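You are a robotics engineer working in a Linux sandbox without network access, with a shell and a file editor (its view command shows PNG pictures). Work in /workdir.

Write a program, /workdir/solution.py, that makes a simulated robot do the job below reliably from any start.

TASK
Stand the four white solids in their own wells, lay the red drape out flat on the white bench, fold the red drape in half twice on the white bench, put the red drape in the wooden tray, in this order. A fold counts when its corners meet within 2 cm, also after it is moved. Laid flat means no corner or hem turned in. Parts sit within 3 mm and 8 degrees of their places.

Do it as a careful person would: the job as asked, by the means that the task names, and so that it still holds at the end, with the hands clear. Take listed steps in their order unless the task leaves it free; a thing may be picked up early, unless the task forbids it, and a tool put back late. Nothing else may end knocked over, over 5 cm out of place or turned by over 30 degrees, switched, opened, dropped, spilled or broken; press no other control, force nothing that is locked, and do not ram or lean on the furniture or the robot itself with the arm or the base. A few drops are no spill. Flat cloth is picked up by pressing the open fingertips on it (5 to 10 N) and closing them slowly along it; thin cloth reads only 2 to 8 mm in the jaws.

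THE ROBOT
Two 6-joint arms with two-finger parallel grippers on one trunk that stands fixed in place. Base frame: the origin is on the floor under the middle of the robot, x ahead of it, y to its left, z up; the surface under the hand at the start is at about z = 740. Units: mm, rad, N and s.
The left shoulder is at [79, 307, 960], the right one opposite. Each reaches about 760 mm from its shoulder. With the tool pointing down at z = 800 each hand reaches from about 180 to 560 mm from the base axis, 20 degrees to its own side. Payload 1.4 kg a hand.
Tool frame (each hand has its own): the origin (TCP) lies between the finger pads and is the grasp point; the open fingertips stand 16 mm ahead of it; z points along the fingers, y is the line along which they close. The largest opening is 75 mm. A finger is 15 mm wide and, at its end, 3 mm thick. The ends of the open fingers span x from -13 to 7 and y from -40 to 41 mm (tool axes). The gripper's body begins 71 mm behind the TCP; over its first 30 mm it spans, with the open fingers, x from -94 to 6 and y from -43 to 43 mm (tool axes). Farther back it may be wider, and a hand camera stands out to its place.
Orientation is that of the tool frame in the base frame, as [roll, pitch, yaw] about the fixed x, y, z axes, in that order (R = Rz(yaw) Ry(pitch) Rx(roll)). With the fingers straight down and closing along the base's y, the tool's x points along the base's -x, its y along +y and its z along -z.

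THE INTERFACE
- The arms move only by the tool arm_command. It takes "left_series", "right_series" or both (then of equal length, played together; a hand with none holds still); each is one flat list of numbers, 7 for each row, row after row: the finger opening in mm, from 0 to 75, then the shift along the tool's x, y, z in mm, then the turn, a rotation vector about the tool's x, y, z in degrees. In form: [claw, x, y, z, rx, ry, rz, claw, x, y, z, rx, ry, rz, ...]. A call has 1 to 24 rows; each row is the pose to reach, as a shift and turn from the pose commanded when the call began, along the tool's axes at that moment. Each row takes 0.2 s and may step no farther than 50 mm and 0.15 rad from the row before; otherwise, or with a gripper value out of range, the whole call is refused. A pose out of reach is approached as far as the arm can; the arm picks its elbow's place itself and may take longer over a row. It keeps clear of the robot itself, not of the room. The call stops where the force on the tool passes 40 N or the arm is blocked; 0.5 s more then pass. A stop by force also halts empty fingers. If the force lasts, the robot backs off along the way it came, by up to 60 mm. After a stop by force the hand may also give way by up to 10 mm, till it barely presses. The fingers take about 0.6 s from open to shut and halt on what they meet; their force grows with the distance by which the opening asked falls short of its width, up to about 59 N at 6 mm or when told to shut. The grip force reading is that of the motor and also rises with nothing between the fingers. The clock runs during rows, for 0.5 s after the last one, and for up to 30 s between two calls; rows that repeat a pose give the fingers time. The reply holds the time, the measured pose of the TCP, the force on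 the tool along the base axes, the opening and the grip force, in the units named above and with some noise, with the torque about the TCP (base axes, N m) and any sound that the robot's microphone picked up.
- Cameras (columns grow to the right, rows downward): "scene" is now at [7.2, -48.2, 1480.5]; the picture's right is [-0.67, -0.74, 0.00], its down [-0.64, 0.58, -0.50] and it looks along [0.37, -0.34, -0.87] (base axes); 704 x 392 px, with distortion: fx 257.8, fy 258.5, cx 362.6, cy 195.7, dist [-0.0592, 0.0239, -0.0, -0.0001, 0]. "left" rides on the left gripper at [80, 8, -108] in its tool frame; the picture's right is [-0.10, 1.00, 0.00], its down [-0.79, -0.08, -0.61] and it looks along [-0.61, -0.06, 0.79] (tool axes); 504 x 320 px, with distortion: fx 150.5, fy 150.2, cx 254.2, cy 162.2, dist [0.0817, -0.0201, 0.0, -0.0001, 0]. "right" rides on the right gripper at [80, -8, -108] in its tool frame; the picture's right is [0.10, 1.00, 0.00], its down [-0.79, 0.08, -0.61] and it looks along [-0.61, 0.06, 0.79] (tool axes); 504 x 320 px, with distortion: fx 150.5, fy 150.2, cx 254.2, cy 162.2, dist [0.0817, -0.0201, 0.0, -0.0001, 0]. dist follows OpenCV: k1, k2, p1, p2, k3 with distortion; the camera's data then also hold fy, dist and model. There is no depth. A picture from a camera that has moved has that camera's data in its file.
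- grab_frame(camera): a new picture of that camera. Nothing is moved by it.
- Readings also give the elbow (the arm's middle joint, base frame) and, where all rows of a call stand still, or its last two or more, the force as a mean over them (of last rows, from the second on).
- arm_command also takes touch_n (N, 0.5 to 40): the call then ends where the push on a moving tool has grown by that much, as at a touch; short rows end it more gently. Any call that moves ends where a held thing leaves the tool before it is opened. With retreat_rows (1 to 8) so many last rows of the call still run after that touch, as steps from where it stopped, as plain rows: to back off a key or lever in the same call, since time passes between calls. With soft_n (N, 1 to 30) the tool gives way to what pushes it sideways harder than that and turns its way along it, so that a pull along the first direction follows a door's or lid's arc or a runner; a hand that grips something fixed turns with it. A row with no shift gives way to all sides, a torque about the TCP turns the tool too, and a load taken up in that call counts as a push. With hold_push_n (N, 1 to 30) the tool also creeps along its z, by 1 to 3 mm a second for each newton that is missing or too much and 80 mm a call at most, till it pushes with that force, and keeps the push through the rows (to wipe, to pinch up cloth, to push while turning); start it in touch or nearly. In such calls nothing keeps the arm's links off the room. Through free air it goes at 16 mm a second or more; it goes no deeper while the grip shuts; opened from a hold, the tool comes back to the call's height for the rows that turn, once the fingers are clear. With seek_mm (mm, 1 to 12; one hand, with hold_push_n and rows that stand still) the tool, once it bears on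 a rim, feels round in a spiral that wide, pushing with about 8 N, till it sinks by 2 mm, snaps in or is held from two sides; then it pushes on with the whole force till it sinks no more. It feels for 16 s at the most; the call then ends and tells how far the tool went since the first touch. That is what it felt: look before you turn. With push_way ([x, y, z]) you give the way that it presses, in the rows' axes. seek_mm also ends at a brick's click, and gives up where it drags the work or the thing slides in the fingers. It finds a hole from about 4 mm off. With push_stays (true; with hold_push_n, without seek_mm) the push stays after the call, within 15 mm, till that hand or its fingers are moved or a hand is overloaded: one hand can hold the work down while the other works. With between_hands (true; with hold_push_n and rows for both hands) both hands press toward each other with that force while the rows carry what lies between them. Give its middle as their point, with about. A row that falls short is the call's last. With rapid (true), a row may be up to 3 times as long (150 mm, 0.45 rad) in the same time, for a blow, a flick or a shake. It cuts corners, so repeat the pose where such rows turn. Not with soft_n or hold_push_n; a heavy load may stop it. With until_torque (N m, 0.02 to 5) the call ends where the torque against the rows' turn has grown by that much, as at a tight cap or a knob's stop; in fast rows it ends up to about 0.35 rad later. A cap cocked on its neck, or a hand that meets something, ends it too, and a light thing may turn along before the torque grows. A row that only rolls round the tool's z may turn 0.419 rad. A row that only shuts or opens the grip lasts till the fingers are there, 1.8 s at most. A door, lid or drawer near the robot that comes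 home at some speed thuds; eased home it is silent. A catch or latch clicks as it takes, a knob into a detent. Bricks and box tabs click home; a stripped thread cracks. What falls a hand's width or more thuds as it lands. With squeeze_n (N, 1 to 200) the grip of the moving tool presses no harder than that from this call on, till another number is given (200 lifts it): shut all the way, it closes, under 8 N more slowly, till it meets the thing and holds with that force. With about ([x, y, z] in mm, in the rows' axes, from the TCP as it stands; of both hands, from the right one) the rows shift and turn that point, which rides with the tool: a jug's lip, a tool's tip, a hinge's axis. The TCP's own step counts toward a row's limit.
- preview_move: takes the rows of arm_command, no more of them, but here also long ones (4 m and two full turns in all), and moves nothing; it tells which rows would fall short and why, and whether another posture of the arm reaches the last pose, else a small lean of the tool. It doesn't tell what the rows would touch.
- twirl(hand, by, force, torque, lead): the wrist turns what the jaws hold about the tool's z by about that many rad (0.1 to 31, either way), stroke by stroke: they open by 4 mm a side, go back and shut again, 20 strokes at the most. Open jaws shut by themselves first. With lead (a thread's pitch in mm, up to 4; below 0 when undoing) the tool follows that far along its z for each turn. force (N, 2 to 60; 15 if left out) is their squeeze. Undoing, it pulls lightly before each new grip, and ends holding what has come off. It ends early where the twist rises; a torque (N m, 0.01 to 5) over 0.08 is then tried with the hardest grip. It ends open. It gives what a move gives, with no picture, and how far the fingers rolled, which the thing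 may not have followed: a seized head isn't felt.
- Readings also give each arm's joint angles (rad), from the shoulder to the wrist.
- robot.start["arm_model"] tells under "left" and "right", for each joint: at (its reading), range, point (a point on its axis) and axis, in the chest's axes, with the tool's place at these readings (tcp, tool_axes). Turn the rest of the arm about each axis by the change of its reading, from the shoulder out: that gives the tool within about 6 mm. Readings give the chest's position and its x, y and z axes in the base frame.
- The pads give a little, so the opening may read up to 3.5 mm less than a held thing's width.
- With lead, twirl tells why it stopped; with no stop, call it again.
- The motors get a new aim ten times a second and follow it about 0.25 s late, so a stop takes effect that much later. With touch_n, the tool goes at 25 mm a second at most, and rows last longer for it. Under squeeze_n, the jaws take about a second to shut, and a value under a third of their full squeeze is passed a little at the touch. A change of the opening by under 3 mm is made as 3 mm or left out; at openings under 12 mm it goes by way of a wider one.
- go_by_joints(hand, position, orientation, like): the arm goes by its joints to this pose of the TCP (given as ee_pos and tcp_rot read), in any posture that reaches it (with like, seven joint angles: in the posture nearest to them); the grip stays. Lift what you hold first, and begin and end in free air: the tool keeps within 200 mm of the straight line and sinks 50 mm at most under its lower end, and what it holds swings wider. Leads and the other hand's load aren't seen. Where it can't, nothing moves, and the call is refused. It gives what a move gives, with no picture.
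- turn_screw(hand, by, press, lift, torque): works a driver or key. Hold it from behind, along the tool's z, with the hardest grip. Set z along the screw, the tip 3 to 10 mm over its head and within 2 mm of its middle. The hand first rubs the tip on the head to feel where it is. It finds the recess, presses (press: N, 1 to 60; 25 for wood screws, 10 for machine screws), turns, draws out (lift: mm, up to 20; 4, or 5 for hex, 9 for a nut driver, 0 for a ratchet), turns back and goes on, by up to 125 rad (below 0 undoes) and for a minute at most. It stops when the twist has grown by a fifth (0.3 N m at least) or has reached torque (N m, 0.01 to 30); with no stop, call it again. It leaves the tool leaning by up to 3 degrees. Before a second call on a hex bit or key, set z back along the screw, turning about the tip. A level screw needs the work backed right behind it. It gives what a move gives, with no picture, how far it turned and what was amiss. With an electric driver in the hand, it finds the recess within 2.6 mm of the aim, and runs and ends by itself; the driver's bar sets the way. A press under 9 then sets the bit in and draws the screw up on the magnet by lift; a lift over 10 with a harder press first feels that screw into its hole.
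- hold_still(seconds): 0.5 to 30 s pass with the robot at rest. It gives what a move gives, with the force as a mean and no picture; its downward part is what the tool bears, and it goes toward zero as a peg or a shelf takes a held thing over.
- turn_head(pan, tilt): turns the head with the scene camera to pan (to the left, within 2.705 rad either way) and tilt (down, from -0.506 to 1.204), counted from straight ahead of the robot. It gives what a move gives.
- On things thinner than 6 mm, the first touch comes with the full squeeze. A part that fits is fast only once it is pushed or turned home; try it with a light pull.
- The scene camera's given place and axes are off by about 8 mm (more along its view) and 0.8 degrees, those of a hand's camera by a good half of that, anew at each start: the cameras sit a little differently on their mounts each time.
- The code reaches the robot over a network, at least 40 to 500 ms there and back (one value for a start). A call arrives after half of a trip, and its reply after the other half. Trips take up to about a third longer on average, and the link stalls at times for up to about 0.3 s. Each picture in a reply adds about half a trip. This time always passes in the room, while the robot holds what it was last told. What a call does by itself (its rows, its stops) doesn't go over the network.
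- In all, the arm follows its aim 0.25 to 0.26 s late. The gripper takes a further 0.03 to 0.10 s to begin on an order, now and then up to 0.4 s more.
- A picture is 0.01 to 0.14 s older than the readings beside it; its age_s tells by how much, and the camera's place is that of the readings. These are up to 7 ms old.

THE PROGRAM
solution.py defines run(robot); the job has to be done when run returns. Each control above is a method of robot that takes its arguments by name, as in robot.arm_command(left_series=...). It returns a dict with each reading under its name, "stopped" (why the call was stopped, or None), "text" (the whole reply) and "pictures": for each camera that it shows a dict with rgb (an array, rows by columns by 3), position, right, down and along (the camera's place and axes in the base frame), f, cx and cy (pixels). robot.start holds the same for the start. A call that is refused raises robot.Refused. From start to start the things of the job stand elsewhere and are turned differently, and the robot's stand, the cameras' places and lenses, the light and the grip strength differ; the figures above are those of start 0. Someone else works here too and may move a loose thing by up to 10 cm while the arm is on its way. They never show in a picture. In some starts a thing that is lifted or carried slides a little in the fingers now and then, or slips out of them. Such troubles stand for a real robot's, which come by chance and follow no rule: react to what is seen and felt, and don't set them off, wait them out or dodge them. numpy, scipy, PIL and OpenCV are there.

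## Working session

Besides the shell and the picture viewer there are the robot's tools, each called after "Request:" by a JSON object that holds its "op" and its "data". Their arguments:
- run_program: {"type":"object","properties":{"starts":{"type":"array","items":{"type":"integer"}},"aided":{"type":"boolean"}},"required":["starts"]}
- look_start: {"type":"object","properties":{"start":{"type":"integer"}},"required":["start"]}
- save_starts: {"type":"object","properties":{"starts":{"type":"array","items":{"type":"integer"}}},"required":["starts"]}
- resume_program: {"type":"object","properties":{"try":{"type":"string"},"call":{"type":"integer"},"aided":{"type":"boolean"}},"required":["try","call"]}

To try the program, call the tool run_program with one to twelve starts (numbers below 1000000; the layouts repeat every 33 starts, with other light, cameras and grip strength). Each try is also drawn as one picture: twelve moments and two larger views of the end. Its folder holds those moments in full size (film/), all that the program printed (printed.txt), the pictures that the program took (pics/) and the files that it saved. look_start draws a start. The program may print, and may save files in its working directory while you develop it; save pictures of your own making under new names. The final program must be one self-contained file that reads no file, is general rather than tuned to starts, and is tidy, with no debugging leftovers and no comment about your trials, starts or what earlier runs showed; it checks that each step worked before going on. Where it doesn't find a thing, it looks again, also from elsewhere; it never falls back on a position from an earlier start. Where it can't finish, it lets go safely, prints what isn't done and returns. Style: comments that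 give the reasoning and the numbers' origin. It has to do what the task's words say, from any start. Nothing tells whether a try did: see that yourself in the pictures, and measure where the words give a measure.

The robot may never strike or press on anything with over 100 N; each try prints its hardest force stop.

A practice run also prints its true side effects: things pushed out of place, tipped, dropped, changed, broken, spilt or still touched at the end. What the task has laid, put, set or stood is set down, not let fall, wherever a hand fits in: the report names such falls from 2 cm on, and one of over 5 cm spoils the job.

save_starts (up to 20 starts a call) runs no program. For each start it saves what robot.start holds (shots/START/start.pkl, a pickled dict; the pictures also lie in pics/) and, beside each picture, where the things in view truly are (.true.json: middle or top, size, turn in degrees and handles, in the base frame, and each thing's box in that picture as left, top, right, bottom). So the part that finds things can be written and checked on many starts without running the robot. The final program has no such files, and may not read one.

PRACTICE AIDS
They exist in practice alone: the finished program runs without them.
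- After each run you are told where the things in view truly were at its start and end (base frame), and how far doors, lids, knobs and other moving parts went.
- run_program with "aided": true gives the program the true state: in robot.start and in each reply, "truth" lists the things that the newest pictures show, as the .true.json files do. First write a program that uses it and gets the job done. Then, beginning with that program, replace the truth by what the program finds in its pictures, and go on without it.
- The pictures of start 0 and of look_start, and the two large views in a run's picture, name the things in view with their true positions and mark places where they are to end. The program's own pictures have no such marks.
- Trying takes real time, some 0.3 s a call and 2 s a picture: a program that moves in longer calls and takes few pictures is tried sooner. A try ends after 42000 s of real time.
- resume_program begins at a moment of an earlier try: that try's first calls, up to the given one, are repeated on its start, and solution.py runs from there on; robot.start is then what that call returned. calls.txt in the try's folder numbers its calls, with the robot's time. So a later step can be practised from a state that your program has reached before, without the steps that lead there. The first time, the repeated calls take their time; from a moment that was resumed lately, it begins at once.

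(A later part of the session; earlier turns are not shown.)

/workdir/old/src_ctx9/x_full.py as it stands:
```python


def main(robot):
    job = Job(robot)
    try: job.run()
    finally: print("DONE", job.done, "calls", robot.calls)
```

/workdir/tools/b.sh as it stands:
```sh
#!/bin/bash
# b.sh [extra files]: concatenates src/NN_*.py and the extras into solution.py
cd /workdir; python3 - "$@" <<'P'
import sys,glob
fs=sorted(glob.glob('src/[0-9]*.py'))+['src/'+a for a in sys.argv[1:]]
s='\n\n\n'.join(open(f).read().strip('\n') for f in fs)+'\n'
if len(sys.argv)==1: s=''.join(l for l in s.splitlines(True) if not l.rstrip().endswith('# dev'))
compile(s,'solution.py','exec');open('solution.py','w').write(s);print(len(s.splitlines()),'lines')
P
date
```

```bash
cd /workdir && cat src/x_job.py src/x_dev.py src/x_drape.py src/x_full.py; cat /tmp/variants; cat /tmp/bystart
```

```text
def main(robot):
    v = variant(); exec(v.get("x", ""), globals())
    c, more = restore(robot, v["run"], v["call"])
    job = Job.__new__(Job); job.cell = c; job.hands = Hands(c); job.spreading = Spreading(job.hands); job.spreading.site = SHEET.at(*more["site"])
    job.spreading.by_hem = more.get("by_hem", 0)
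    if "site" in v: job.spreading.site.p[:2] = v["site"]
    f = Folding(job.hands, job.spreading.site); spine = more.get("yaw", 0)
    if "e" in v["do"]: h = job.hands; L, R = c.arms; globals().update(locals()); exec(open("/tmp/exp.py").read(), globals())
    if "s" in v["do"]: job.spreading.run()
    if "1" in v["do"]: job.persist(f.first)
    if "2" in v["do"]: spine = job.persist(f.second)
    if "f" in v["do"]: spine = f.finish(more["yaw"])
    if "l" in v["do"]:
        for a, (b, t) in zip(c.arms, more["hands"]): job.hands.bearing[a], job.hands.tilt[a], job.hands.held[a] = b, t, None
        f.lay(STRIP.at(*more["goal"]), more["span"], HALF - 22)
    if "t" in v["do"]: job.persist(Stowing(job.hands, spine).run)
    if "b" in v["do"]: job.put_back(c.tray); trace(c, "back", c.tray, False)
import os, pickle, time, traceback
np.set_printoptions(precision=1, suppress=True, linewidth=170)
T0, LIMIT = time.time(), 3300
_log = open("log.txt", "w")
_texts = open("texts.txt", "w")
def print(*a):
    _log.write(" ".join(map(str, a)).replace(".0,", ",").replace(".0]", "]") + "\n"); _log.flush()
TRUTH, SPY = {}, []
START = int(os.getcwd().split("start")[-1].split("_")[0]) if "start" in os.getcwd() else -1
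def show(view, things, tag, points=(), scale=2):
    im = cv2.resize(np.clip(view.colour[..., ::-1] * 215, 0, 255).astype(np.uint8), None, fx=scale, fy=scale, interpolation=cv2.INTER_CUBIC)
    sets = [t.place(t.edges(view.p)[0]) for t in things if t] + [np.reshape(p, (-1, 3)) for p in points]
    for P, col in zip(sets, itertools.cycle([(0, 255, 0), (255, 0, 0), (0, 255, 255), (255, 0, 255), (255, 255, 0)])):
        for u in view.project(P):
            if abs(u).max() < 5000: cv2.circle(im, tuple(int(round(16 * ((x + .5) * scale - .5))) for x in u), 16 if len(P) > 8 else 40, col, -1, cv2.LINE_AA, 4)
    name = "dbg_%03d_%s" % (SPY[0].calls, tag); cv2.imwrite(name + ".jpg", im)
    v = copy.copy(view); v.evidence = {}; v.colour = v.colour.astype(np.float16); v.grey = None
    pickle.dump(dict(view={k: x for k, x in v.__dict__.items() if k != "camera"}, things=[(t.name, t.p, t.R) for t in things if t], points=points, truth=dict(TRUTH)), open(name + ".pkl", "wb"))
def miss(solid):
    t = next((t for n, t in TRUTH.items() if n.endswith(solid.name) and "centre" in t), None)
    return t and "vs truth %s tilt %.0f/%d" % (solid.p - t["centre"], np.degrees(np.arccos(min(1, solid.R[2, 2]))), t["tilt"])
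class Spy:
    """Counts calls and keeps the truth."""
    def __init__(self, robot):
        self._r = robot; self.start = robot.start; self.Refused = robot.Refused; self.calls = 0; self.truth = TRUTH; SPY.append(self); self._see(robot.start)
    def _see(self, r):
        self.truth.update({t["name"]: t for t in r.get("truth") or []})
    def __getattr__(self, name):
        f = getattr(self._r, name)
        def call(**kw):
            if time.time() - T0 > LIMIT: raise TimeoutError("dev limit")
            self.calls += 1; r = f(**kw); self._see(r)
            _texts.write("%d %s %r\n" % (self.calls, name, {k: v for k, v in r.items() if k in ("text", "stopped")})); _texts.flush()
            return r
        return call
def run(robot):
    try: main(Spy(robot))
    except Exception: print(traceback.format_exc())
    print("real %.0f" % (time.time() - T0))
def drape(tag=""):
    d = TRUTH.get("red drape")
    if d: print("DRAPE", tag, d["own_corners"], "open", d["lies_open"], "top", d["top_z"], "call", SPY[0].calls, "real %.0f" % (time.time() - T0))
def keep(cell, **more):
    g = cell.first_glance, cell.robot, cell.reply; cell.first_glance = cell.robot = cell.reply = None
    def plain(o):
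        if isinstance(o, (Arm, Camera, Prism)): return {k: v for k, v in o.__dict__.items() if k != "arm"}
    pickle.dump(dict(arms=[plain(a) for a in cell.arms], cams=[plain(c) for c in cell.cameras.values()], things={k: plain(getattr(cell, k)) for k in ("holder", "tray", "board", "bench")},
                     solids={k: (s.p, s.R) for k, s in cell.solids.items()}, seated=cell.seated, homes={k: (s.p, s.R) for k, s in cell.homes.items()}, more=more), open("keep_%03d.pkl" % SPY[0].calls, "wb"))
    cell.first_glance, cell.robot, cell.reply = g
def restore(robot, run, call):
    d = pickle.load(open("/workdir/runs/%s/keep_%03d.pkl" % (run, call), "rb")); robot.calls = call
    robot.start = dict(pickle.load(open("/workdir/shots/0/start.pkl", "rb")), **{k: v for k, v in robot.start.items() if k != "pictures"})
    c = Cell(robot)
    for o, s in zip(c.arms + list(c.cameras.values()), d["arms"] + d["cams"]): o.__dict__.update(s)
    for k, s in d["things"].items(): o = copy.copy(HOLDER); o.__dict__.update(s); setattr(c, k, o)
    shapes = {s.name: s for s in SOLIDS + [HOLDER, TRAY]}
    c.solids = {k: shapes[k].at(*v) for k, v in d["solids"].items()}; c.homes = {k: shapes[k].at(*v) for k, v in d["homes"].items()}; c.seated = d["seated"]
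    return c, d["more"]
def own(): return np.array(TRUTH["red drape"]["own_corners"], float) * [1, 1, 0] + BENCH_Z * UP
def variant():
    v = open("/tmp/variants").read().split("\n"); open("/tmp/variants", "w").write("\n".join(v[1:])); print("VARIANT", v[0]); return eval("dict(%s)" % v[0])
def tips(cell): print("     tips", *[fingertips(a.pose) for a in cell.arms if a.claw == 0], [a.width for a in cell.arms if a.claw == 0])
def is_corner(p): return "red drape" in TRUTH and "".join(str(i) for i, d in enumerate(norm(own() - p)) if d < 25)
def gaps(n, R):
    """Where the corners lie from the lowest one, in axes R (x toward the free hems)."""
    if "red drape" not in TRUTH: return
    o = np.array(TRUTH["red drape"]["own_corners"], float) @ R
    if n == 1:
        o = o[np.argsort(-o[:, 1])]; pairs = [p[np.argsort(p[:, 2])] for p in (o[:2], o[2:])]
        print("GAPS1", *[(p[1] - p[0]).round() for p in pairs], "worst %.0f" % max(norm(p[1] - p[0]) for p in pairs))
    else:
        o = o[np.argsort(o[:, 2])]; print("GAPS%d" % n, *(o[1:] - o[0]).round(), "worst %.0f xy %.0f" % (cdist(o, o).max(), cdist(o[:, :2], o[:, :2]).max()))
def inframe(cell, f):
    if "red drape" in TRUTH: print("   FRAME corners", *((np.array(TRUTH["red drape"]["own_corners"]) - f.p) @ f.R).round(), "tips", *[((fingertips(a.pose) - f.p) @ f.R).round() for a in cell.arms if a.claw == 0])
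def layers(spine):
    if "red drape" in TRUTH:
        o = np.array(TRUTH["red drape"]["own_corners"], float) @ rz(heading(-spine))
        print("GAPS3", *(o - o.mean(0)).round(), "worst %.0f" % cdist(o, o).max())
FRAME = []
def trace(cell, tag, frame=None, look=None):
    """Corners in their own order, in a frame."""
    if frame is not None: FRAME[:] = [frame]
    if "red drape" not in TRUTH: return
    f = FRAME[0]
    if look is not False: show(cell.look(*([look] if look else [])), [], tag)
    o = (np.array(TRUTH["red drape"]["own_corners"], float) - f.p) @ f.R
    s = lambda v: ",".join("%d" % round(x) for x in v)
    print("T", tag, "x", s(o[:, 0]), "y", s(o[:, 1]), "z", s(o[:, 2]), "top %d" % (TRUTH["red drape"]["top_z"] - 740), *["tip %s w%.1f" % (s((fingertips(a.pose) - f.p) @ f.R), a.width) for a in cell.arms if a.pose[0][2] < 800 or a.claw == 0],
          "WORST %d" % cdist(o, o).max() if cdist(o, o).max() < 100 else "")


def main(robot):
    globals().update(ATTEMPTS=1, ROUNDS=7)
    exec(dict(l.split(" ", 1) for l in open("/tmp/bystart").read().strip().split("\n")).get(str(START), ""), globals())
    job = Job(robot); job.seating.run = job.seating.finish = lambda: None; job.put_back = lambda thing: None
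    try: job.run()
    finally: print("DONE", job.done, "calls", robot.calls)


def main(robot):
    globals().update(ATTEMPTS=1, ROUNDS=14)
    job = Job(robot)
    try: job.run()
    finally: print("DONE", job.done, "calls", robot.calls)
2 pass
5 CORNER=2
```

```bash
cd /workdir && cat src/75_hands.py
```

```text
# -------------------------------------------------------- handling the drape

FINGERTIP = np.array([0.0, 0.0, TIP])
TIP_HALF = 7.0  # half the length of a fingertip's end
PRESS = 7.0  # N
DRAW = 30.0  # how far a hem that has been set down is drawn on
EMPTY = 0.6  # shut fingers read 0 mm, with one layer between them 1.4 mm or more


class Pinch:
    """Where the two fingertips come down: the inner one on the cloth, where it stays, and the
    outer one on the bench beside it, from where it shoves the edge against the other."""

    span = 58.0
    tipped = 0.033  # rad; the outer finger stands 2 mm lower, so that no edge gets under it
    drift = 0.5     # the share of the span by which the hand moves as it shuts
    rise = 0.0      # the height of the point midway between the fingertips

    def __init__(self, inner, way, merit=0.0):
        self.inner, self.way, self.merit = at_height(inner, BENCH_Z), way, merit
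        self.p, self.outer = self.inner - self.span / 2 * way, self.inner - self.span * way
        self.yaw = heading(way) + np.pi / 2


class Pleat(Pinch):
    """A pinch with both fingertips on the cloth.

    The cloth keeps the crease of a pinch, so that an edge stays turned in after it.
    A pleat, though, can be drawn flat again by the fingers that made it.
    """

    span, tipped = 64.0, 0.0
    margin = 16.0  # from the hems to the outer fingertip, which may land 8 mm off
    depth = span + margin


class DrawnPleat(Pleat):
    """The fingers open wider than they began, to draw the pleat taut."""

    span = 74.0


class ShortPleat(Pleat):
    """For a corner of which little lies bare."""

    span, depth = 52.0, 66.0


class MiddlePleat(Pleat):
    """A pleat that both fingers gather alike, so that its ridge forms midway."""

    span, drift = 50.0, 0.0


class Scoop(Pinch):
    """Slanted fingers, of which the outer one slides under an edge that stands up, 2 mm over the bench."""

    span, tipped = 40.0, 0.55
    rise = 2 + span / 2 * np.sin(tipped)


class Dab(Pinch):
    """Shut fingertips that only press on the cloth."""

    span, tipped = 0.0, 0.0


class Spread(Dab):
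    """Open fingertips that only press on the cloth."""

    span = 74.0


class Pat(Dab):
    """Fingertips that press on a corner side by side."""

    span = 22.0


def hem_pleats(left, right):
    """Pleats at both ends of a hem, as seen from outside the cloth."""
    along = unit(right - left)
    inward = np.cross(UP, along)
    return [Pleat(end + Pleat.margin * way + Pleat.depth * inward, inward) for end, way in ((left, along), (right, -along))]


def middle_pleats(left, right, margins=(Pleat.margin, Pleat.margin), kind=MiddlePleat):
    """Pleats at both ends of a line along which the drape is to be lifted."""
    along = unit(right - left)
    away = np.cross(UP, along)
    return [kind(end + margin * way + kind.span / 2 * away, away)
            for end, way, margin in zip((left, right), (along, -along), margins)]


SKEWS = np.radians(np.arange(-45, 46, 15))
BITE = 30.0


def tip_pinches(point, hems, across):
    """Ways to pinch a tip of the cloth; it hangs best from fingers that close across the lifted edge."""
    middle = unit(hems[0] + hems[1])
    # From here on the cloth is wide enough for a fingertip that is a few millimetres off.
    base = point + min(14 / norm(np.cross(middle, hems[0])), 30) * middle
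    return [Pinch(base + BITE * way, way, 0.2 * way @ across) for way in (rz(skew) @ middle for skew in SKEWS)]


def corner_pleats(point, hems, across):
    """Ways to pleat a true corner, so far from its tip that the cloth's weight opens the crease again."""
    lifted, side = sorted(hems, key=lambda hem: hem @ across)
    outer = point + Pleat.margin * lifted + (ShortPleat.depth - ShortPleat.span) * side
    return [ShortPleat(outer + ShortPleat.span * way, way, way @ side - 0.6)
            for way in (unit(side + share * lifted) for share in (0.0, 0.25, 0.55, 1.0))]


class Grip:
    """A way for an arm to stand on a pinch."""

    def __init__(self, arm, pinch, yaw, lean):
        self.arm, self.pinch, self.yaw, self.lean = arm, pinch, yaw, lean
        self.R = turn_matrix(pinch.tipped * np.cross(pinch.way, UP)) @ tool_turn(yaw, lean)
        self.facing = np.sign(self.R[:, 1] @ pinch.way)  # which of the fingers is the inner one
        self.merit = pinch.merit - 0.3 * lean ** 2
        self.q = arm.joints(*self.pose())

    def pose(self, height=0.0, shut=False):
        """The tool's pose with the lowest corners of its fingertips so high over the bench."""
        lowest = FINGERTIP - [TIP_HALF * np.clip(8 * self.R[2, 0], -1, 1), 0, 0]
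        middle = self.pinch.p + shut * self.pinch.drift * self.pinch.span * self.pinch.way - self.R @ FINGERTIP
        return at_height(middle, BENCH_Z + self.pinch.rise + height - self.R[2] @ lowest), self.R


def resampled(points, count):
    """So many points at even steps along a broken line, its first point left out."""
    return spread_over(points, count, np.cumsum(np.append(0, norm(np.diff(points, axis=0)) + 1e-6)))


def give_way(wishes, tilts, obstacles=()):
    """Tilt hands about their fingertips ({arm: (place, turn)}) no more than reach, obstacles and each other demand.

    The search begins at tilts, a rotation vector for each hand. Gives the new
    tilts, the joint angles by hand, and by how much the worst margin falls short.
    """
    def poses(x):
        turns = [turn_matrix(tilt) @ R for tilt, (_, R) in zip(x.reshape(-1, 3), wishes.values())]
        return {arm: (tip - R @ FINGERTIP, R) for R, (arm, (tip, _)) in zip(turns, wishes.items())}

    def joints(x):
        return {arm.hand: arm.joints(*pose) for arm, pose in poses(x).items()}

    def lacks(x):
        margins = [arm.leeways(*pose) - 0.1 for arm, pose in poses(x).items()]
        for p, R in poses(x).values():
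            balls = OPEN_HAND[BEHIND_FINGERS]
            margins += [[(thing.gap(p + balls[:, :3] @ R.T) - balls[:, 3] - 12).min() / 100] for thing in obstacles]
        if len(wishes) == 2:
            margins.append([(arms_gap(**joints(x)) - ARMS_APART) / 150])
        return np.maximum(-np.concatenate(margins), 0)

    def residuals(x):
        # A twist about the vertical wrinkles the cloth more than a tilt does.
        return np.concatenate([x * np.tile([1, 1, 1.5], len(wishes)), 0.7 * (x - tilts), 15 * lacks(x)])

    if tilts.any() or lacks(tilts).any():
        tilts = least_squares(lambda x: residuals(x - 1), tilts + 1, diff_step=2e-3, ftol=1e-2, xtol=1e-3,
                              x_scale=0.1, max_nfev=25).x.round(3) - 1
    return tilts, joints(tilts), lacks(tilts).max()


def openings(grips):
    return {grip.arm: grip.pinch.span for grip in grips}


def fingertips(pose):
    return pose[0] + pose[1] @ FINGERTIP


class Hands:
    """Pinching, carrying and releasing cloth."""

    def __init__(self, cell):
        self.cell = cell
        self.held = {}     # the grip of each arm that holds cloth
        self.bearing = {}  # the turn that is wished for its hand
        self.tilt = {}     # and how that has given way
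        self.landed = {}   # where its inner finger truly came down

    def obstacles(self, tray):
        """What the hands must keep clear of; of the tray, only its walls."""
        walls = [TRAY_WALL.at(tray.place(136 * level(side)), tray.R @ rz(side)) for side in np.arange(4) * np.pi / 2]
        return walls + [thing for thing in self.cell.obstacles(but=SHEET) if thing is not self.cell.tray]

    def grips(self, arm, pinches, tray=None):
        """The grips of an arm on any of the pinches that are within its reach, the best first."""
        grips, obstacles, balls = [], self.obstacles(tray or self.cell.tray), hand_balls(pinches[0].span)
        balls = balls[balls[:, 2] < 0]  # the fingertips are meant to touch the bench
        pinches = [pinch for pinch in pinches if min(
            thing.gap(np.linspace(pinch.outer, pinch.inner, 4) + 6 * UP).min() for thing in obstacles) > 15]
        for pinch, flip in itertools.product(pinches, (0, np.pi)):
            azimuth = heading(pinch.p - arm.shoulder)
            for lean in LEANS:
                grip = Grip(arm, pinch, azimuth + wrap(pinch.yaw + flip - azimuth), lean)
                ease = self.cell.ease(arm, *grip.pose(), balls, obstacles)
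                grip.merit += min(ease, 0.45) - 0.03 * abs(grip.yaw - azimuth)
                grips += [grip] * bool(ease > 0.05)
        return sorted(grips, key=lambda grip: -grip.merit)

    def pair(self, for_left, for_right, suits=bool, tray=None):
        """The best grips of both hands, on their choices of pinches, that keep the arms apart, or None."""
        lefts = list(filter(suits, self.grips(self.cell.left, for_left, tray)))
        pairs = itertools.product(lefts, lefts and filter(suits, self.grips(self.cell.right, for_right, tray)))
        for pair in sorted(pairs, key=lambda pair: -pair[0].merit - pair[1].merit)[:8000]:
            if (arms_gap(pair[0].q, pair[1].q) > ARMS_APART
                    and arms_gap(*(grip.arm.joints(*grip.pose(LIFT)) for grip in pair)) > ARMS_APART):
                return pair
        return None

    def hem_pair(self, ends, goals):
        """Grips on the ends of a hem with which it can be set down again at goals, or None."""
        landings = {(arm, grip.facing) for arm, pleat in zip(self.cell.arms, hem_pleats(*goals))
                    for grip in self.grips(arm, [pleat])}
        return self.pair(*zip(hem_pleats(*ends)), lambda grip: (grip.arm, grip.facing) in landings)

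    def hover(self, grips):
        self.cell.travel_all({grip.arm: grip.pose(LIFT) for grip in grips}, claw=openings(grips), rest=0)
        self.cell.play({grip.arm: grip.arm.line(*grip.pose(40), 20) for grip in grips})

    def approach(self, grips, outline):
        """Bring the hands over their pinches, and see that the drape still lies as in outline."""
        cell = self.cell
        self.hover(grips)
        shares = [outline.agreement(cell.look(grip.arm), grip.pinch.p) for grip in grips]
        for grip, share in zip(grips, shares): print("   agreement %.2f" % share, grip.arm.hand, grip.pinch.inner[:2], np.degrees([grip.yaw, grip.lean]).round(), "%.2f" % grip.merit, type(grip.pinch).__name__)  # dev
        if min(shares) < 0.75:
            # Glare can hide the cloth's colour from a hand's camera, so the head has the last word.
            view = cell.glance()
            if min(outline.agreement(view, grip.pinch.p) for grip in grips) < 0.88:
                raise Moved("the drape no longer lies where it was seen")
            self.hover(grips)

    def press(self, grips, force):
        """Set the fingertips down and press them on."""
        cell, arms = self.cell, [grip.arm for grip in grips]
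        cell.play({grip.arm: grip.arm.line(*grip.pose(30), 20, rows=3) for grip in grips}, claw=openings(grips))
        cell.settle(arms, tries=2)
        cell.play({grip.arm: grip.arm.line(*grip.pose(8), 6) for grip in grips}, rest=0)
        if any(arm.pose[0][2] > arm.goal[0][2] + 13 for arm in arms):
            raise Moved("a finger has landed on something")
        if grips[0].pinch.drift == 0: print("   hover", *[arm.pose[0] - arm.goal[0] for arm in arms])  # dev
        cell.play({grip.arm: grip.arm.line(*grip.pose(), rows=4) for grip in grips}, push=-force * UP)
        for grip in grips:
            self.bearing[grip.arm], self.tilt[grip.arm] = grip.R, np.zeros(3)

    def press_exactly(self, grips, force):
        """Press, and step again till the fingertips stand right along the line on which they close."""
        self.press(grips, force)
        aims = {grip: grip.pose()[0] for grip in grips}
        for _ in range(4):
            misses = {grip: (grip.pinch.p - fingertips(grip.arm.pose)) @ grip.pinch.way for grip in grips}
            print("   misses", np.array(list(misses.values())))  # dev
            off = [grip for grip in grips if abs(misses[grip]) > 3.5]
            if not off:
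                return
            for grip in off:
                aims[grip] += 0.6 * misses[grip] * grip.pinch.way
            self.cell.play({grip.arm: grip.arm.line(grip.arm.goal[0] + 14 * UP, rows=2) for grip in off}, rest=0)
            self.cell.play({grip.arm: grip.arm.line(aims[grip] + 8 * UP, rows=2) for grip in off}, rest=0)
            self.cell.play({grip.arm: grip.arm.line(aims[grip], rows=4) for grip in off}, push=-force * UP)

    def pinch(self, grips, rows=10):
        """Press the open fingertips down, close them slowly and lift them a little."""
        cell, arms = self.cell, [grip.arm for grip in grips]
        self.press(grips, PRESS)
        for arm in arms: print("   pressed", arm.hand, arm.pose[0] - arm.goal[0], arm.force)  # dev
        for grip in grips:
            self.held[grip.arm] = grip
            self.landed[grip.arm] = at_height(fingertips(grip.arm.pose) + grip.pinch.inner - grip.pinch.p, BENCH_Z)
        cell.play({grip.arm: grip.arm.line(*grip.pose(shut=True), rows=rows) for grip in grips},
                  push=-PRESS * UP, claw=0.0)
        for arm in arms: print("   shut", arm.hand, arm.pose[0] - arm.goal[0], arm.force)  # dev
        cell.play({grip.arm: grip.arm.line(*grip.pose(15, shut=True), 7) for grip in grips})
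        print("   widths", [arm.width for arm in arms], "call", SPY[0].calls)  # dev

    def scoop(self, grips, far):
        """Set the fingers down, advance them so far and shut the upper one onto the lower."""
        cell, arms = self.cell, [grip.arm for grip in grips]
        cell.play({grip.arm: grip.arm.line(*grip.pose(25), 20, rows=2) for grip in grips}, claw=openings(grips))
        cell.settle(arms, tries=2)
        cell.play({grip.arm: grip.arm.line(*grip.pose(), 6) for grip in grips}, rest=0)
        cell.play({grip.arm: grip.arm.line(grip.arm.goal[0] + far * grip.pinch.way, step=6) for grip in grips})
        print("   scoop", *[g.arm.pose[0] - g.arm.goal[0] for g in grips]); trace(cell, "under", look=cell.right)  # dev
        cell.play({grip.arm: grip.arm.line(grip.arm.goal[0] - Scoop.span / 2 * grip.facing * grip.R[:, 1], rows=6)
                   for grip in grips}, claw=0.0)
        for grip in grips:
            self.held[grip.arm], self.bearing[grip.arm], self.tilt[grip.arm] = grip, grip.R, np.zeros(3)
        if any(arm.width < EMPTY for arm in arms):
            raise Moved("the fingers got no cloth")

    def take(self, grips, outline):
        self.approach(grips, outline)
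        self.pinch(grips)
        if any(grip.arm.width < EMPTY for grip in grips):
            raise Moved("the fingers got no cloth")

    def carry(self, ways, turn=np.eye(3), step=25.0, **options):
        """Take the fingertips along broken lines ({arm: points}) while the hands turn by a matrix, or by one each.

        Cloth doesn't mind a twist, so the hands give way as far as the arms need it.
        """
        lines = [[fingertips(arm.goal), *points] for arm, points in ways.items()]
        vectors = {arm: turn_vector(turn[arm] if isinstance(turn, dict) else turn) for arm in ways}
        count = int(max(*150 * norm(list(vectors.values())),
                        *(norm(np.diff(line, axis=0)).sum() for line in lines)) / step) + 1
        tilts, rows = np.concatenate([self.tilt[arm] for arm in ways]), []
        worst = 0  # dev
        for t, *places in zip(np.arange(1, count + 1) / count, *(resampled(line, count) for line in lines)):
            near = [thing for thing in self.cell.obstacles(but=SHEET) if thing.gap(np.array(places)).min() < 180]
            tilts, joints, lack = give_way({arm: (p, turn_matrix(t * vectors[arm]) @ self.bearing[arm])
                                            for arm, p in zip(ways, places)}, tilts, near)
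            worst = max(worst, lack)  # dev
            if lack > 0.2:
                print("   lack %.2f" % lack, places, np.degrees(tilts).round())  # dev
                raise Failed("the hands cannot carry the drape that way")
            rows.append(joints)
        if worst > 0.02 or abs(tilts).max() > 0.5: print("   lack %.2f" % worst, np.degrees(tilts).round())  # dev
        for arm, tilt in zip(ways, tilts.reshape(-1, 3)):
            self.tilt[arm], self.bearing[arm] = tilt, turn_matrix(vectors[arm]) @ self.bearing[arm]
        self.cell.play({arm: [row[arm.hand] for row in rows] for arm in ways}, **options)
        if any(arm.claw == 0 and arm.width < EMPTY for arm in self.held):
            raise Failed("the drape has slipped from the fingers")

    def slide_plan(self, start, end, turn):
        """The best grips at both ends of a slide, during which the hand turns."""
        plans = []
        for arm, way in itertools.product(self.cell.arms, np.arange(4) * np.pi / 4):
            ends = [self.grips(arm, [Spread(p + Spread.span / 2 * level(yaw), level(yaw))])
                    for p, yaw in ((start, way), (end, way + turn))]
            plans += [(a.merit + b.merit, a, b) for a, b in itertools.product(*ends) if abs(b.yaw - a.yaw - turn) < 1]
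        if not plans:
            raise Failed("no hand can slide the folded drape there")
        return max(plans, key=first)[1:]

    def slide(self, outline, start, end, turn):
        """Press two spread fingertips on the folded drape and take it along the bench."""
        start, end = self.slide_plan(start, end, turn)
        self.approach([start], outline)
        self.press([start], 4)
        count = int(max(norm(end.pinch.p - start.pinch.p) / 12, abs(end.yaw - start.yaw) / 0.08)) + 2
        knots = spread_over([(grip.yaw, grip.lean, *grip.pinch.p) for grip in (start, end)], count)
        rows = [Grip(start.arm, Dab(p, level(yaw + np.pi / 2)), yaw, lean).q for yaw, lean, *p in knots]
        self.cell.play({start.arm: rows}, push=-3 * UP)
        print("   slid", start.arm.pose[0] - start.arm.goal[0], start.arm.force, np.degrees(turn_vector(start.arm.pose[1] @ start.arm.goal[1].T)))  # dev
        self.cell.move(start.arm, start.arm.goal[0] + LIFT * UP, step=12, rest=0)

    def pat(self, corners, out):
        """Press the creases out of corners ({arm: (place, way along the hem)}), working outward to the hem."""
        grips = [grip for arm, (p, along) in corners.items()
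                 for grip in self.grips(arm, [Pat(p - 60 * out + (7 + Pat.span) * along, along)])[:1]]
        if grips:
            self.hover(grips)
            self.cell.play({grip.arm: grip.arm.line(*grip.pose(12), 10) for grip in grips})
            self.cell.settle([grip.arm for grip in grips], tries=2)
            # The arms are so soft that aiming 7 mm into the bench presses with about 4 N.
            steps = [far * out + z * UP for far in (20, 36, 52) for z in (12, 4, -7, -7, 4, 12)] + [52 * out + 40 * UP]
            self.cell.play({grip.arm: [grip.arm.joints(grip.pose()[0] + step, grip.R) for step in steps] for grip in grips})
            for grip in grips: show(self.cell.look(grip.arm), [], "patted")  # dev
            self.cell.play({grip.arm: grip.arm.line(*grip.pose(LIFT)) for grip in grips}, rest=0)

    def raise_both(self, height, rest=2):
        self.carry({arm: [fingertips(arm.goal) + height * UP] for arm in self.cell.arms}, step=16, rest=rest)

    def stroke(self, outline, start, end):
        """Hold the drape down with one hand and stroke over it with the other; tells whether they reach."""
        cell, way = self.cell, unit(end - start)

        def combs(places):
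            return [Dab(p, rz(skew) @ way, -0.1 * abs(skew)) for p in places for skew in SKEWS]

        def kind(grip):
            return grip.pinch.yaw, grip.facing, grip.lean

        holds = combs(start - np.outer((180, 220, 260), way))
        for arm, other in itertools.permutations(sorted(cell.arms, key=lambda arm: norm(end - arm.shoulder))):
            kinds, choices = set(map(kind, self.grips(arm, combs([end])))), {arm: combs([start]), other: holds}
            grips = holds and kinds and self.pair(choices[cell.left], choices[cell.right],
                                                  lambda grip: grip.arm is other or kind(grip) in kinds)
            if grips:
                self.approach(grips, outline)
                self.press(grips, 1.5)
                cell.stay([other], 2, push=-9 * UP, rest=1)
                self.carry({arm: [fingertips(arm.goal) + end - start]}, step=10, push=-1.5 * UP)
                print("   stroked", *[(a.pose[0] - a.goal[0], a.force) for a in (arm, other)])  # dev
                self.carry({arm: [fingertips(arm.goal) + 25 * UP]}, rest=0)
                self.raise_both(LIFT, rest=0)
                return True
        return False

    def abreast(self, frame, span, *stations):
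        """Ways for both hands, span apart, through stations (x, z) of a frame."""
        return {arm: [frame.place(np.array([x, side * span / 2, z])) for x, z in stations]
                for arm, side in zip(self.cell.arms, (1, -1))}

    def set_down(self, ends, station):
        """Lay the ends of a pleated hem at these places, coming through a station (so far short, so high).

        The hands land backward, which splays the hem out ahead of them. Then the
        fingertips are pressed down and opened as they go on, which draws the pleats out.
        """
        cell, along = self.cell, unit(ends[0] - ends[1])

        def short(grip, by, height):
            p, R = grip.pose(height, shut=True)
            return p + by * grip.pinch.way, R

        pleats = []
        for arm, pleat in zip(cell.arms, hem_pleats(*ends)):
            taken = self.held[arm].pinch
            off = rz(pleat.yaw - taken.yaw) @ (self.landed[arm] - taken.inner)
            pleats.append([DrawnPleat(pleat.inner + off, pleat.way)])
        grips = self.pair(*pleats, lambda grip: grip.facing == self.held[grip.arm].facing)
        if not grips:
            raise Failed("the hem cannot be set down there")
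        self.carry({grip.arm: [grip.pinch.inner + by * grip.pinch.way + z * UP for by, z in (station, (DRAW - 12, 48))]
                    for grip in grips}, step=20, rest=0)
        cell.play({grip.arm: grip.arm.line(*short(grip, DRAW - 14, 38), 12, rows=2) for grip in grips}, rest=0)
        cell.play({grip.arm: grip.arm.line(*short(grip, DRAW, 8), 8) for grip in grips})
        cell.play({grip.arm: grip.arm.line(*short(grip, DRAW, 0), rows=3) for grip in grips}, push=-5 * UP)
        print("   set", *[g.arm.pose[0] - g.arm.goal[0] for g in grips], np.degrees([g.lean for g in grips]))  # dev
        cell.play({grip.arm: grip.arm.line(grip.pose()[0] + side * 3 * along, rows=12)
                   for grip, side in zip(grips, (1, -1))}, push=-4 * UP, claw=DrawnPleat.span)
        print("   opened", *[g.arm.pose[0] - g.arm.goal[0] for g in grips])  # dev
        cell.play({grip.arm: grip.arm.line(grip.arm.goal[0] + LIFT * UP, step=15) for grip in grips}, rest=0)
        self.held = {}

    def release(self, toward, opening=50.0, comb=()):
        """Open toward one side only, so that the finger that bears on the cloth doesn't drag it, and rise.

        The pinched hem stands up between the fingers and would topple back. To comb it flat,
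        the fingertips first pass points that are given from where they are, with heights over the bench.
        """
        opened, ways, middle = {}, {}, np.mean([arm.goal[0] for arm in self.held], 0)
        for arm in self.held:
            p, R = arm.goal
            out = opening / 2 * R[:, 1] * np.sign(R[:, 1] @ (toward + 0.5 * unit(p - middle)))
            opened[arm] = [fingertips(arm.goal) + out + 2 * max(0.0, -out[2]) * UP]
            foot = at_height(opened[arm][0], BENCH_Z + abs(out[2]) + TIP_HALF * abs(R[2, 0]))
            ways[arm] = opened[arm] + [foot + point for point in comb]
        self.carry(opened, step=6, claw=opening)
        self.carry({arm: way + [way[-1] + LIFT * UP] for arm, way in ways.items()}, step=10 if len(comb) else 20)
        self.held = {}

    def give_up(self, site):
        """After a mishap: lower what is still held onto the site, and get the hands clear."""
        cell = self.cell
        self.held = {arm: grip for arm, grip in self.held.items() if arm.claw == 0 and arm.width > EMPTY}
        idle = [arm for arm in cell.arms if arm not in self.held]
        try:
            if idle:
                cell.let_go(idle, Pinch.span)
                cell.park(idle)
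            if self.held:
                tips = {arm: fingertips(arm.goal) for arm in self.held}
                middle = np.mean(list(tips.values()), 0)
                # Cloth that hangs is drawn out over the site; cloth that lies is left there.
                way = [at_height(middle, BENCH_Z + 20)]
                if middle[2] > CLEAR_Z:
                    way = site.place(np.array([[-60, 0, middle[2] - BENCH_Z], [130, 0, 20]]))
                self.carry({arm: tip - middle + np.array(way) for arm, tip in tips.items()}, step=20)
                self.release(site.R[:, 0])
        except Failed as trouble:
            print(f"Letting go where the hands are: {trouble}.")
            for arm in cell.arms:
                arm.claw = Pinch.span
            cell.back_off(cell.arms)
            self.held = {}

    def stretch(self, most):
        """Draw the hands apart till the cloth between them is taut; gives their distance."""
        left, right = arms = self.cell.arms
        while True:
            ends = [fingertips(arm.goal) for arm in arms]
            asked, span = norm(ends[0] - ends[1]), norm(fingertips(left.pose) - fingertips(right.pose))
            if asked - span > 14 or asked > most:
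                print("   stretch %.0f %.0f" % (asked, span))  # dev
                return span
            out = 12 * unit(ends[0] - ends[1])
            self.carry({left: [ends[0] + out], right: [ends[1] - out]})
```

```bash
cd /workdir && cat src/80_spread.py src/85_fold.py
```

```text
# ------------------------------------------------------- spreading the drape

ROUNDS = 45  # of laying and stroking together
BLUNT = 10.0  # blur alone rounds a corner off by up to so much
CORNER = 0.3
HANG = DRAPE - 28          # how much of the drape hangs from a pinched edge
PLEATED_HANG = DRAPE - 64  # and from a pleated hem


def near_hem(sheet):
    """The left and the right end of the side of a prism that faces the robot."""
    return sheet.place(sheet.corners[1:3])


def is_whole(quad):
    """The cloth is springy, so whatever is turned in takes 20 mm or more from the outline."""
    return quad.outline.area > 0.945 * DRAPE ** 2 and quad.lengths.min() > DRAPE - 22 and quad.blunt.max() < BLUNT


def is_flat(quad):
    return is_whole(quad) and quad.waves.max() < 14 and abs(quad.out[0] @ quad.out[1] + quad.out[2] @ quad.out[3]) < 0.15


def is_hem(quad, side):
    return abs(quad.lengths[side] - DRAPE) < 45 and quad.waves[side] < 25


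class Spreading:
    """The second step: from a heap to a flat square.

    Two tips of the outline are lifted, pulled apart and drawn over the bench, till a whole
    hem trails out. Then the drape is lifted by that hem and laid again.
    """

    def __init__(self, hands):
        self.cell, self.hands, self.site = hands.cell, hands, None
        self.by_hem = 0      # how often on end it has been laid by a hem
        self.last_held = []  # where the hands let go
        self.missed = []     # where they have got no hold since then
        self.stroked = []    # and the corners over which they have stroked

    def run(self):
        cell, hands = self.cell, self.hands
        for _ in range(ROUNDS):
            view, site = cell.glance(), self.site
            self.site = clear_site(cell, site)
            quad = Quad(Outline(view if self.site is site else cell.glance()), self.site.yaw)
            drape("spread"); keep(cell, site=(self.site.p, self.site.R), by_hem=self.by_hem); show(quad.outline.view, [], "spread", [quad.outline.points])  # dev
            try:
                if self.smooth(quad):
                    continue
                if is_flat(quad):
                    return
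                grips, turn, by_hem = self.choose(quad)
                self.missed += [grip.pinch.inner for grip in grips]
                self.take(grips, quad.outline)
                self.stroked, self.by_hem = [], by_hem * (self.by_hem + 1)
                self.lay(turn, by_hem) if len(grips) == 2 else self.trail(*grips)
                self.missed = []
            except Failed as trouble:
                print(f"Taking the drape anew: {trouble}.")
                hands.give_up(self.site)
        raise Failed("the drape would not lie flat")

    def smooth(self, quad):
        """Stroke along the near or the far hem over a corner that is turned in; tells whether that was done.

        A stroke off the line of the threads would pull the square askew.
        """
        for side, corner in ((1, 1), (1, 2), (3, 3), (3, 0))[:4 if quad.outline.area > 0.88 * DRAPE ** 2 else 2]:
            blunt, way = max(quad.blunt[corner], BLUNT), unit(quad.corners[corner] - quad.middles[side])
            if (is_hem(quad, side) and corner not in self.stroked and blunt < 45
                    and (blunt > BLUNT or quad.lengths[side] < DRAPE - 14)):
                self.stroked.append(corner)
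                p = quad.corners[corner] - (6 + 0.6 * blunt) * quad.out[side]
                if self.hands.stroke(quad.outline, p - (45 + 1.5 * blunt) * way, p + 10 * way):
                    return True
        return False

    def promise(self, tip):
        """A factor that makes a tip the less worth trying, the more often it has been tried in vain."""
        return 0.3 ** sum(norm(tip.p - p) < 60 for p in self.missed)

    def pairs(self, outline):
        """Pairs of tips, anticlockwise, by how likely they are to be the ends of one hem."""
        pairs = []
        for a, b in itertools.permutations(outline.tips(), 2):
            span, way = norm(b.p - a.p), unit(b.p - a.p)
            edge = outline.run(a.index, (b.index - a.index) % len(outline.points) * OUTLINE_STEP)
            bulge = np.cross(edge - a.p, way)[:, 2]
            straight = 1 / (1 + (bulge.max() / 20) ** 2 + (bulge.min() / 40) ** 2)
            merit = (a.cornerness + 0.2) * (b.cornerness + 0.2) * straight * min(span / DRAPE, 2 - span / DRAPE) ** 2
            # The same grips would only give the same shape again.
            if self.last_held and cdist([a.p, b.p], self.last_held).min(1).max() < 70:
                merit *= 0.1 + 0.5 * a.cornerness * b.cornerness
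            merit *= self.promise(a) * self.promise(b)
            if span > 170 and len(edge) < 0.55 * len(outline.points):
                pairs.append((merit * self.cell.chance.uniform(0.7, 1), a, b))
        return sorted(pairs, key=first, reverse=True)

    def turn(self, left, right):
        """The turn that lines two places up with the site."""
        return wrap(self.site.yaw + np.pi / 2 - heading(left - right))

    def tip_grips(self, left, right, across):
        return self.hands.pair(*((corner_pleats if CORNER < tip.cornerness else tip_pinches)(tip.p, tip.hems, across)
                                 for tip in (left, right)))

    def choose(self, quad):
        """The grips for the next lay, the turn that lines them up with the site, and whether they hold a hem."""
        for grips, turn, by_hem in self.choices(quad):
            if grips and abs(turn) < 1.9:
                return grips, turn, by_hem
        raise Failed("no part of the drape is within reach")

    def choices(self, quad):
        hands, outline, pairs = self.hands, quad.outline, self.pairs(quad.outline)[:12]
        if outline.area < 0.38 * DRAPE ** 2 and len(self.missed) < 4 and not self.last_held:
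            # A gathered square keeps its hems round the outside, so the heap's front is about one hem.
            back, leftward = self.cell.bench.R.T[:2]
            a, b = outline.end(leftward - back), outline.end(-leftward - 0.2 * back)
            a.cornerness, b.cornerness = 1.0, 0.0
            yield self.tip_grips(a, b, back), self.turn(a.p, b.p), False
        if self.by_hem < 1 + 2 * is_whole(quad):
            for _, a, b in pairs:
                if abs(norm(b.p - a.p) - DRAPE) < 25 and min(a.cornerness, b.cornerness) * self.promise(a) > 0.02:
                    yield hands.hem_pair((a.p, b.p), near_hem(self.site)), self.turn(a.p, b.p), True
        if is_hem(quad, 1) and outline.area > 0.6 * DRAPE ** 2 and len(self.missed) < 6:
            # Turning the drape over brings up what is tucked under; it is held clear of its corners for that.
            ends = outline.points[cdist(quad.corners[1:3] - 100 * quad.out[1], outline.points).argmin(1)]
            yield hands.pair(*zip(middle_pleats(*ends))), self.turn(*ends), False
        best = 0.0, None, 0.0
        for merit, a, b in pairs:
            across = np.cross(UP, unit(b.p - a.p))
            for left, right in ((a, b), (b, a)):
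                turn = self.turn(left.p, right.p)
                grips = merit > best[0] and abs(turn) < 1.9 and self.tip_grips(left, right, across)
                if grips:
                    # Fingers that close along the lifted edge curl the hems beside it.
                    share = np.prod([0.3 + 0.7 * (grip.pinch.way @ across) ** 4 for grip in grips])
                    print("  pair %.3f %.2f" % (merit, share), [(t.p[:2].round().tolist(), round(float(t.cornerness), 2), is_corner(t.p)) for t in (left, right)])  # dev
                    best = max(best, (merit * share * (1 - 0.15 * turn ** 2), grips, turn), key=first)
        yield *best[1:], False
        for tip in sorted(outline.tips(), reverse=True,
                          key=lambda tip: self.promise(tip) * (tip.cornerness + self.cell.chance.uniform(0, 0.5))):
            yield hands.grips(self.cell.nearest_arm(tip.p), tip_pinches(tip.p, tip.hems, np.zeros(3)))[:1], 0.0, False

    def take(self, grips, outline):
        """Pinch; a hand that gets nothing tries again farther in, as a raised tip looks farther out than it is."""
        hands = self.hands
        hands.approach(grips, outline)
        hands.pinch(grips)
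        for grip in grips:
            if grip.arm.width < EMPTY:
                deeper = type(grip.pinch)(grip.pinch.inner + 15 * grip.pinch.way, grip.pinch.way)
                hands.pinch([Grip(grip.arm, deeper, grip.yaw, grip.lean)])
                if grip.arm.width < EMPTY:
                    raise Moved("the fingers got no cloth")

    def lay(self, turn, pleated):
        """Lift the drape clear, pull it taut and draw it over the bench.

        A pleated hem is drawn toward the robot, so that it lands with the same face up. Anything
        else is drawn away, so that the free corners come to lie near, where they are easy to pleat.
        """
        cell, hands, site = self.cell, self.hands, self.site
        hang, span = PLEATED_HANG if pleated else HANG, norm(fingertips(cell.left.pose) - fingertips(cell.right.pose))
        hands.raise_both(120, rest=0)
        hands.carry(hands.abreast(site, span, (40 if pleated else -40, hang + 45)), rz(turn), step=35)
        span = hands.stretch(560)
        hands.carry(hands.abreast(site, span, (200 if pleated else -190, hang + 22)), rest=6)
        if pleated:
            hands.set_down(near_hem(site), (hang - 47, hang - 20))
        else:
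            hands.carry(hands.abreast(site, min(span, DRAPE), (-130, hang - 20), (115, 45), (130, 25)), step=28)
            hands.release(site.R[:, 0])
        self.last_held = [at_height(fingertips(arm.goal), BENCH_Z) for arm in cell.arms]

    def trail(self, grip):
        """With one hand, string the drape out across the site, where both hands get at it."""
        side, self.last_held = -SIDE[grip.arm.hand], []
        way = self.site.place(np.array([[0, -60 * side, HANG], [0, 170 * side, 20]]))
        self.hands.carry({grip.arm: [fingertips(grip.arm.goal) + 200 * UP, *way]}, step=20)
        self.hands.release(side * self.site.R[:, 1])
# --------------------------------------------------------- folding the drape

HALF = DRAPE / 2
STRIP = Prism("drape", 4, HALF, 0.1, length=DRAPE)
TURNED_STRIP = Prism("drape", 4, DRAPE, 0.1, length=HALF)
PACKET = Prism("drape", 4, HALF, 0.1)  # its x axis points away from the last fold
DABS = 125.0  # from the middle of the once folded drape to the fingertips that slide it
MARGIN = 23
LAY = [([(135, 186), (55, 152), (-42, 42), (-62, 20), (-105, 20)], 45)]
GATHER = (36.0, 13.0), (20.0, 5.0)


def crowding(cell, sheet, tray):
    """A cost for the room that a sheet lacks."""
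    corners = sheet.place(sheet.corners)
    lacks = [ROOM - room_round(sheet, [cell.holder]), ROOM / 2 - room_round(sheet, [cell.board]),
             ROOM - room_round(sheet, [tray]), ROOM - cell.edge_gap(corners).min(), 205 - corners[:, 0].min()]
    return np.square(np.maximum(lacks, 0) / 8).sum()


def tilted(toward, degrees):
    """The turn that takes the top of an upright hand that way."""
    return turn_matrix(np.radians(degrees) * np.cross(UP, toward))


def side_middles(sheet):
    return sheet.p + np.outer((1, -1), sheet.depths[0] * sheet.R[:, 1])


class Folding:
    """The third step: two folds.

    Each time, both hands lift the middle line. The halves fall together by their weight, and
    are drawn onto the bench as one. The corners are never pinched, so they stay flat.
    """

    def __init__(self, hands, site):
        self.cell, self.hands, self.site = hands.cell, hands, site

    def quad(self, yaw):
        return Quad(Outline(self.cell.glance()), yaw)

    def halve(self, yaw, goal, hang):
        """Lift the middle line, which lies across yaw, and lay the halves down with their free edge along goal's x."""
        cell, hands = self.cell, self.hands
        span = norm(fingertips(cell.left.goal) - fingertips(cell.right.goal))
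        hands.raise_both(120, rest=0)
        hands.carry(hands.abreast(goal, span, (150, hang + 28)), rz(goal.yaw - yaw), step=20)
        span = hands.stretch(span + 30)
        cell.stay(cell.arms, 3)
        trace(cell, "hang", goal); keep(cell, site=(self.site.p, self.site.R), yaw=goal.yaw, goal=(goal.p, goal.R), span=span, hands=[(hands.bearing[a], hands.tilt[a]) for a in cell.arms])  # dev
        return self.lay(goal, span, hang)

    def lay(self, goal, span, hang):
        cell, hands = self.cell, self.hands
        # The descent begins shallow, so that a corner that hangs ahead is brushed back, not run over.
        for stations, tilt in LAY:
            hands.carry(hands.abreast(goal, span, *stations), tilted(-goal.R[:, 0], tilt), step=16)
            if len(LAY) > 1: trace(cell, "lay", goal, cell.right)  # dev
        hands.release(-goal.R[:, 0], 24, np.outer((-20, -45), goal.R[:, 0]) + 12 * UP)
        quad = self.quad(goal.yaw)
        show(quad.outline.view, [], "folded"); trace(cell, "folded", goal, False); keep(cell, site=(self.site.p, self.site.R), yaw=goal.yaw)  # dev
        return quad

    def first(self):
        cell, quad = self.cell, self.quad(self.site.yaw)
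        strips = [STRIP.at([x, self.site.p[1] + y, BENCH_Z], self.site.R)
                  for x, y in itertools.product(range(410, 451, 10), range(-100, 101, 10))]
        goal = min(strips, key=lambda strip: (
            crowding(cell, strip, cell.tray) + (strip.p[1] / 200) ** 2 + (strip.p[0] - 420) ** 2 / 900))
        self.halve(self.gather(quad, Pleat.margin), goal, HALF - 22)

    def turned_places(self, quad):
        """Where both hands get at the middle of the once folded drape side by side, the best first."""
        def cost(sheet):
            halfway = sheet.at((sheet.p + quad.p) / 2, rz((sheet.yaw + heading(quad.out[0])) / 2))
            return (sum(crowding(self.cell, place, self.cell.tray) for place in (sheet, halfway))
                    + np.square([norm(sheet.p - quad.p) / 80, (sheet.yaw - 0.5) / 0.25, max(0, sheet.p[1] - 40) / 70]).sum())

        places = [TURNED_STRIP.at([x, quad.p[1] + y, BENCH_Z], rz(np.radians(yaw))) for x, y, yaw in itertools.product(
            range(380, 461, 20), range(-120, 121, 20), range(0, 46, 5))]
        for sheet in sorted(places, key=cost)[:200]:
            # It comes to lie a little off its aim.
            if all(self.hands.pair(*zip(middle_pleats(*side_middles(sheet.at(sheet.p + shift, rz(sheet.yaw + 0.1))))))
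                   for shift in ([12, -12, 0], [12, 12, 0])):
                yield sheet

    def turn(self, quad, goal):
        """Press on both ends of the once folded drape and slide it round to goal."""
        cell, hands, yaw = self.cell, self.hands, heading(quad.middles[0] - quad.middles[2])
        grips = hands.pair(*([Dab(quad.p + side * DABS * level(yaw), level(way)) for way in np.arange(4) * np.pi / 4]
                             for side in (1, -1)))
        if not grips:
            raise Failed("the hands cannot both reach the folded drape")
        hands.approach(grips, quad.outline)
        hands.press(grips, 3)
        # The hands part a little, lest they push up a ridge.
        hands.carry({arm: [at_height(quad.p + t * (goal.p - quad.p), BENCH_Z + 2)
                           + side * (DABS + 4 * t) * level(yaw + t * (goal.yaw - yaw)) for t in np.linspace(0, 1, 9)[1:]]
                     for arm, side in zip(cell.arms, (1, -1))}, rz(goal.yaw - yaw), step=12, push=-2 * UP)
        hands.raise_both(LIFT)

    def second(self):
        quad = self.quad(self.site.yaw)
        goal = next(self.turned_places(quad), None)
        if not goal:
            raise Failed("there is no room for the second fold")
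        print("   turned", goal.p[:2], round(np.degrees(goal.yaw)))  # dev
        self.turn(quad, goal)
        keep(self.cell, site=(self.site.p, self.site.R), yaw=goal.yaw)  # dev
        return self.finish(goal.yaw)

    def gather(self, quad, margin):
        """Pleat the middle line of a quad; gives the yaw across it."""
        cell, hands = self.cell, self.hands
        grips = hands.pair(*zip(middle_pleats(*quad.middles[::2], (Pleat.margin, margin))))
        if not grips:
            raise Failed("the middle of the drape is out of reach")
        way = grips[0].pinch.way
        trace(cell, "before", STRIP.at(at_height(quad.p, BENCH_Z), rz(heading(way))), False)  # dev
        hands.approach(grips, quad.outline)
        hands.press_exactly(grips, GATHER[0][1])
        for opening, force in GATHER:
            cell.stay(cell.arms, 3, push=-force * UP, claw=opening, rest=1)
        cell.play({arm: arm.line(arm.goal[0] + 1.5 * UP, rows=2) for arm in cell.arms})
        cell.stay(cell.arms, 2, claw=0.0)
        trace(cell, "shut", look=cell.right)  # dev
        hands.held = {grip.arm: grip for grip in grips}
        cell.play({grip.arm: grip.arm.line(*grip.pose(15), 7) for grip in grips})
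        return heading(way)

    def finish(self, yaw):
        cell, quad = self.cell, self.quad(yaw)
        packets = [PACKET.at([x, y, BENCH_Z], rz(np.radians(turn)))
                   for x, y, turn in itertools.product(range(350, 401, 10), range(-240, 101, 20), range(0, 26, 5))]
        # Off to the right, the hands hold the drape more upright if it faces the robot.
        goal = min(packets, key=lambda packet: (
            sum(crowding(cell, packet.at(packet.place(x * level(0))), cell.tray) for x in (-30, 70))
            + np.square([packet.p[1] / 100, (packet.p[0] - 350) / 25, (packet.yaw + packet.p[1] / 800) / 0.15]).sum()))
        print("   packet", goal.p[:2], round(np.degrees(goal.yaw)))  # dev
        self.halve(self.gather(quad, MARGIN), goal, HALF - 22)
        return goal.yaw
```

```bash
cd /workdir && tools/b.sh x_dev.py x_job.py && cat > /tmp/variants <<'E'
run="119_start5",call=271,do="tb"
E
cat tools/t.sh; cat tools/log.sh
```

```text
3111 lines
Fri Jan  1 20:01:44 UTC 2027
#!/bin/bash
# t.sh N... : trace lines of runs
cd /workdir; for n in "$@"; do for d in runs/${n}_*; do echo == $d; grep -E "^T |VARIANT|misses|^real|Error|Failed|again|anew|Giving|^  !" $d/log.txt | sed 's/ tip -\?[0-9]*,-\?[0-9]*,2[2-9][0-9] w0.0//g; s/VARIANT run=//' | cut -c1-170; done; done; date
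#!/bin/bash
# log.sh RUNDIR... : the log without noise
cd /workdir; for d in "$@"; do echo "== $d"; grep -vE "refind|shut |lack 0.0|pressed|^  File|^    [~^a-z]|^Traceback|^During|^$|SEATED|^   width |hover|   set |opened|^   slid|stroked" runs/$d/log.txt | sed 's/; the commanded.*one//; s/(the readings.*stop)//; s/DRAPE \([a-z]*\) \[\[.*\]\]/DRAPE \1/; s/\([0-9]\)\.[0-9]\b\([] ]\)/\1\2/g; s/\. / /g; s/\.\]/]/g; s/  */ /g; s/\[ /[/g; s/agreement/ag/; s/stopped in row//' | cut -c1-150; done
```

Request:
{"op": "resume_program", "data": {"try": "119_start5", "call": 271, "aided": true}}

```text
start 5: the program ran to its end; ended at 632 s after 66 calls; force stops 0; side effects: none; picture: runs/128_start5/film.png
truly, at the start (base frame, mm): wooden holder middle [525.0, 409.0, 752.0], turned 157.0 degrees; white cube middle [226.0, 429.0, 770.0], turned -84.0 degrees; white cylinder middle [306.0, 437.0, 783.0], turned -84.0 degrees; white six-sided prism middle [318.0, 531.0, 779.0], turned -72.0 degrees; white ball middle [217.0, 512.0, 774.0], turned -84.0 degrees; red drape middle [380.0, 161.0, 762.0], its own corners [[400.0, 188.0, 740.0], [295.0, 250.0, 741.0], [379.0, 95.0, 741.0], [499.0, 101.0, 743.0]], 23% lying open; white bench top [496.0, 140.0, 740.0], turned 90.0 degrees; drape tray top [319.0, -105.0, 745.0], turned -96.0 degrees; wooden tray middle [319.0, -105.0, 754.0], turned -96.0 degrees; parts board middle [261.0, 475.0, 747.0], turned -84.0 degrees
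truly, at the end (base frame, mm): wooden holder middle [525.0, 409.0, 752.0], turned 157.0 degrees; white cube middle [226.0, 429.0, 770.0], turned -84.0 degrees; white cylinder middle [306.0, 437.0, 783.0], turned -84.0 degrees; white six-sided prism middle [318.0, 531.0, 779.0], turned -72.0 degrees; white ball middle [217.0, 512.0, 774.0], turned -84.0 degrees; red drape middle [294.0, -107.0, 748.0], its own corners [[394.0, -196.0, 749.0], [376.0, -196.0, 748.0], [398.0, -193.0, 746.0], [394.0, -196.0, 746.0]], 26% lying open; white bench top [496.0, 140.0, 740.0], turned 90.0 degrees; drape tray top [317.0, -106.0, 745.0], turned -94.0 degrees; wooden tray middle [317.0, -106.0, 754.0], turned -94.0 degrees; parts board middle [261.0, 475.0, 747.0], turned -84.0 degrees
```

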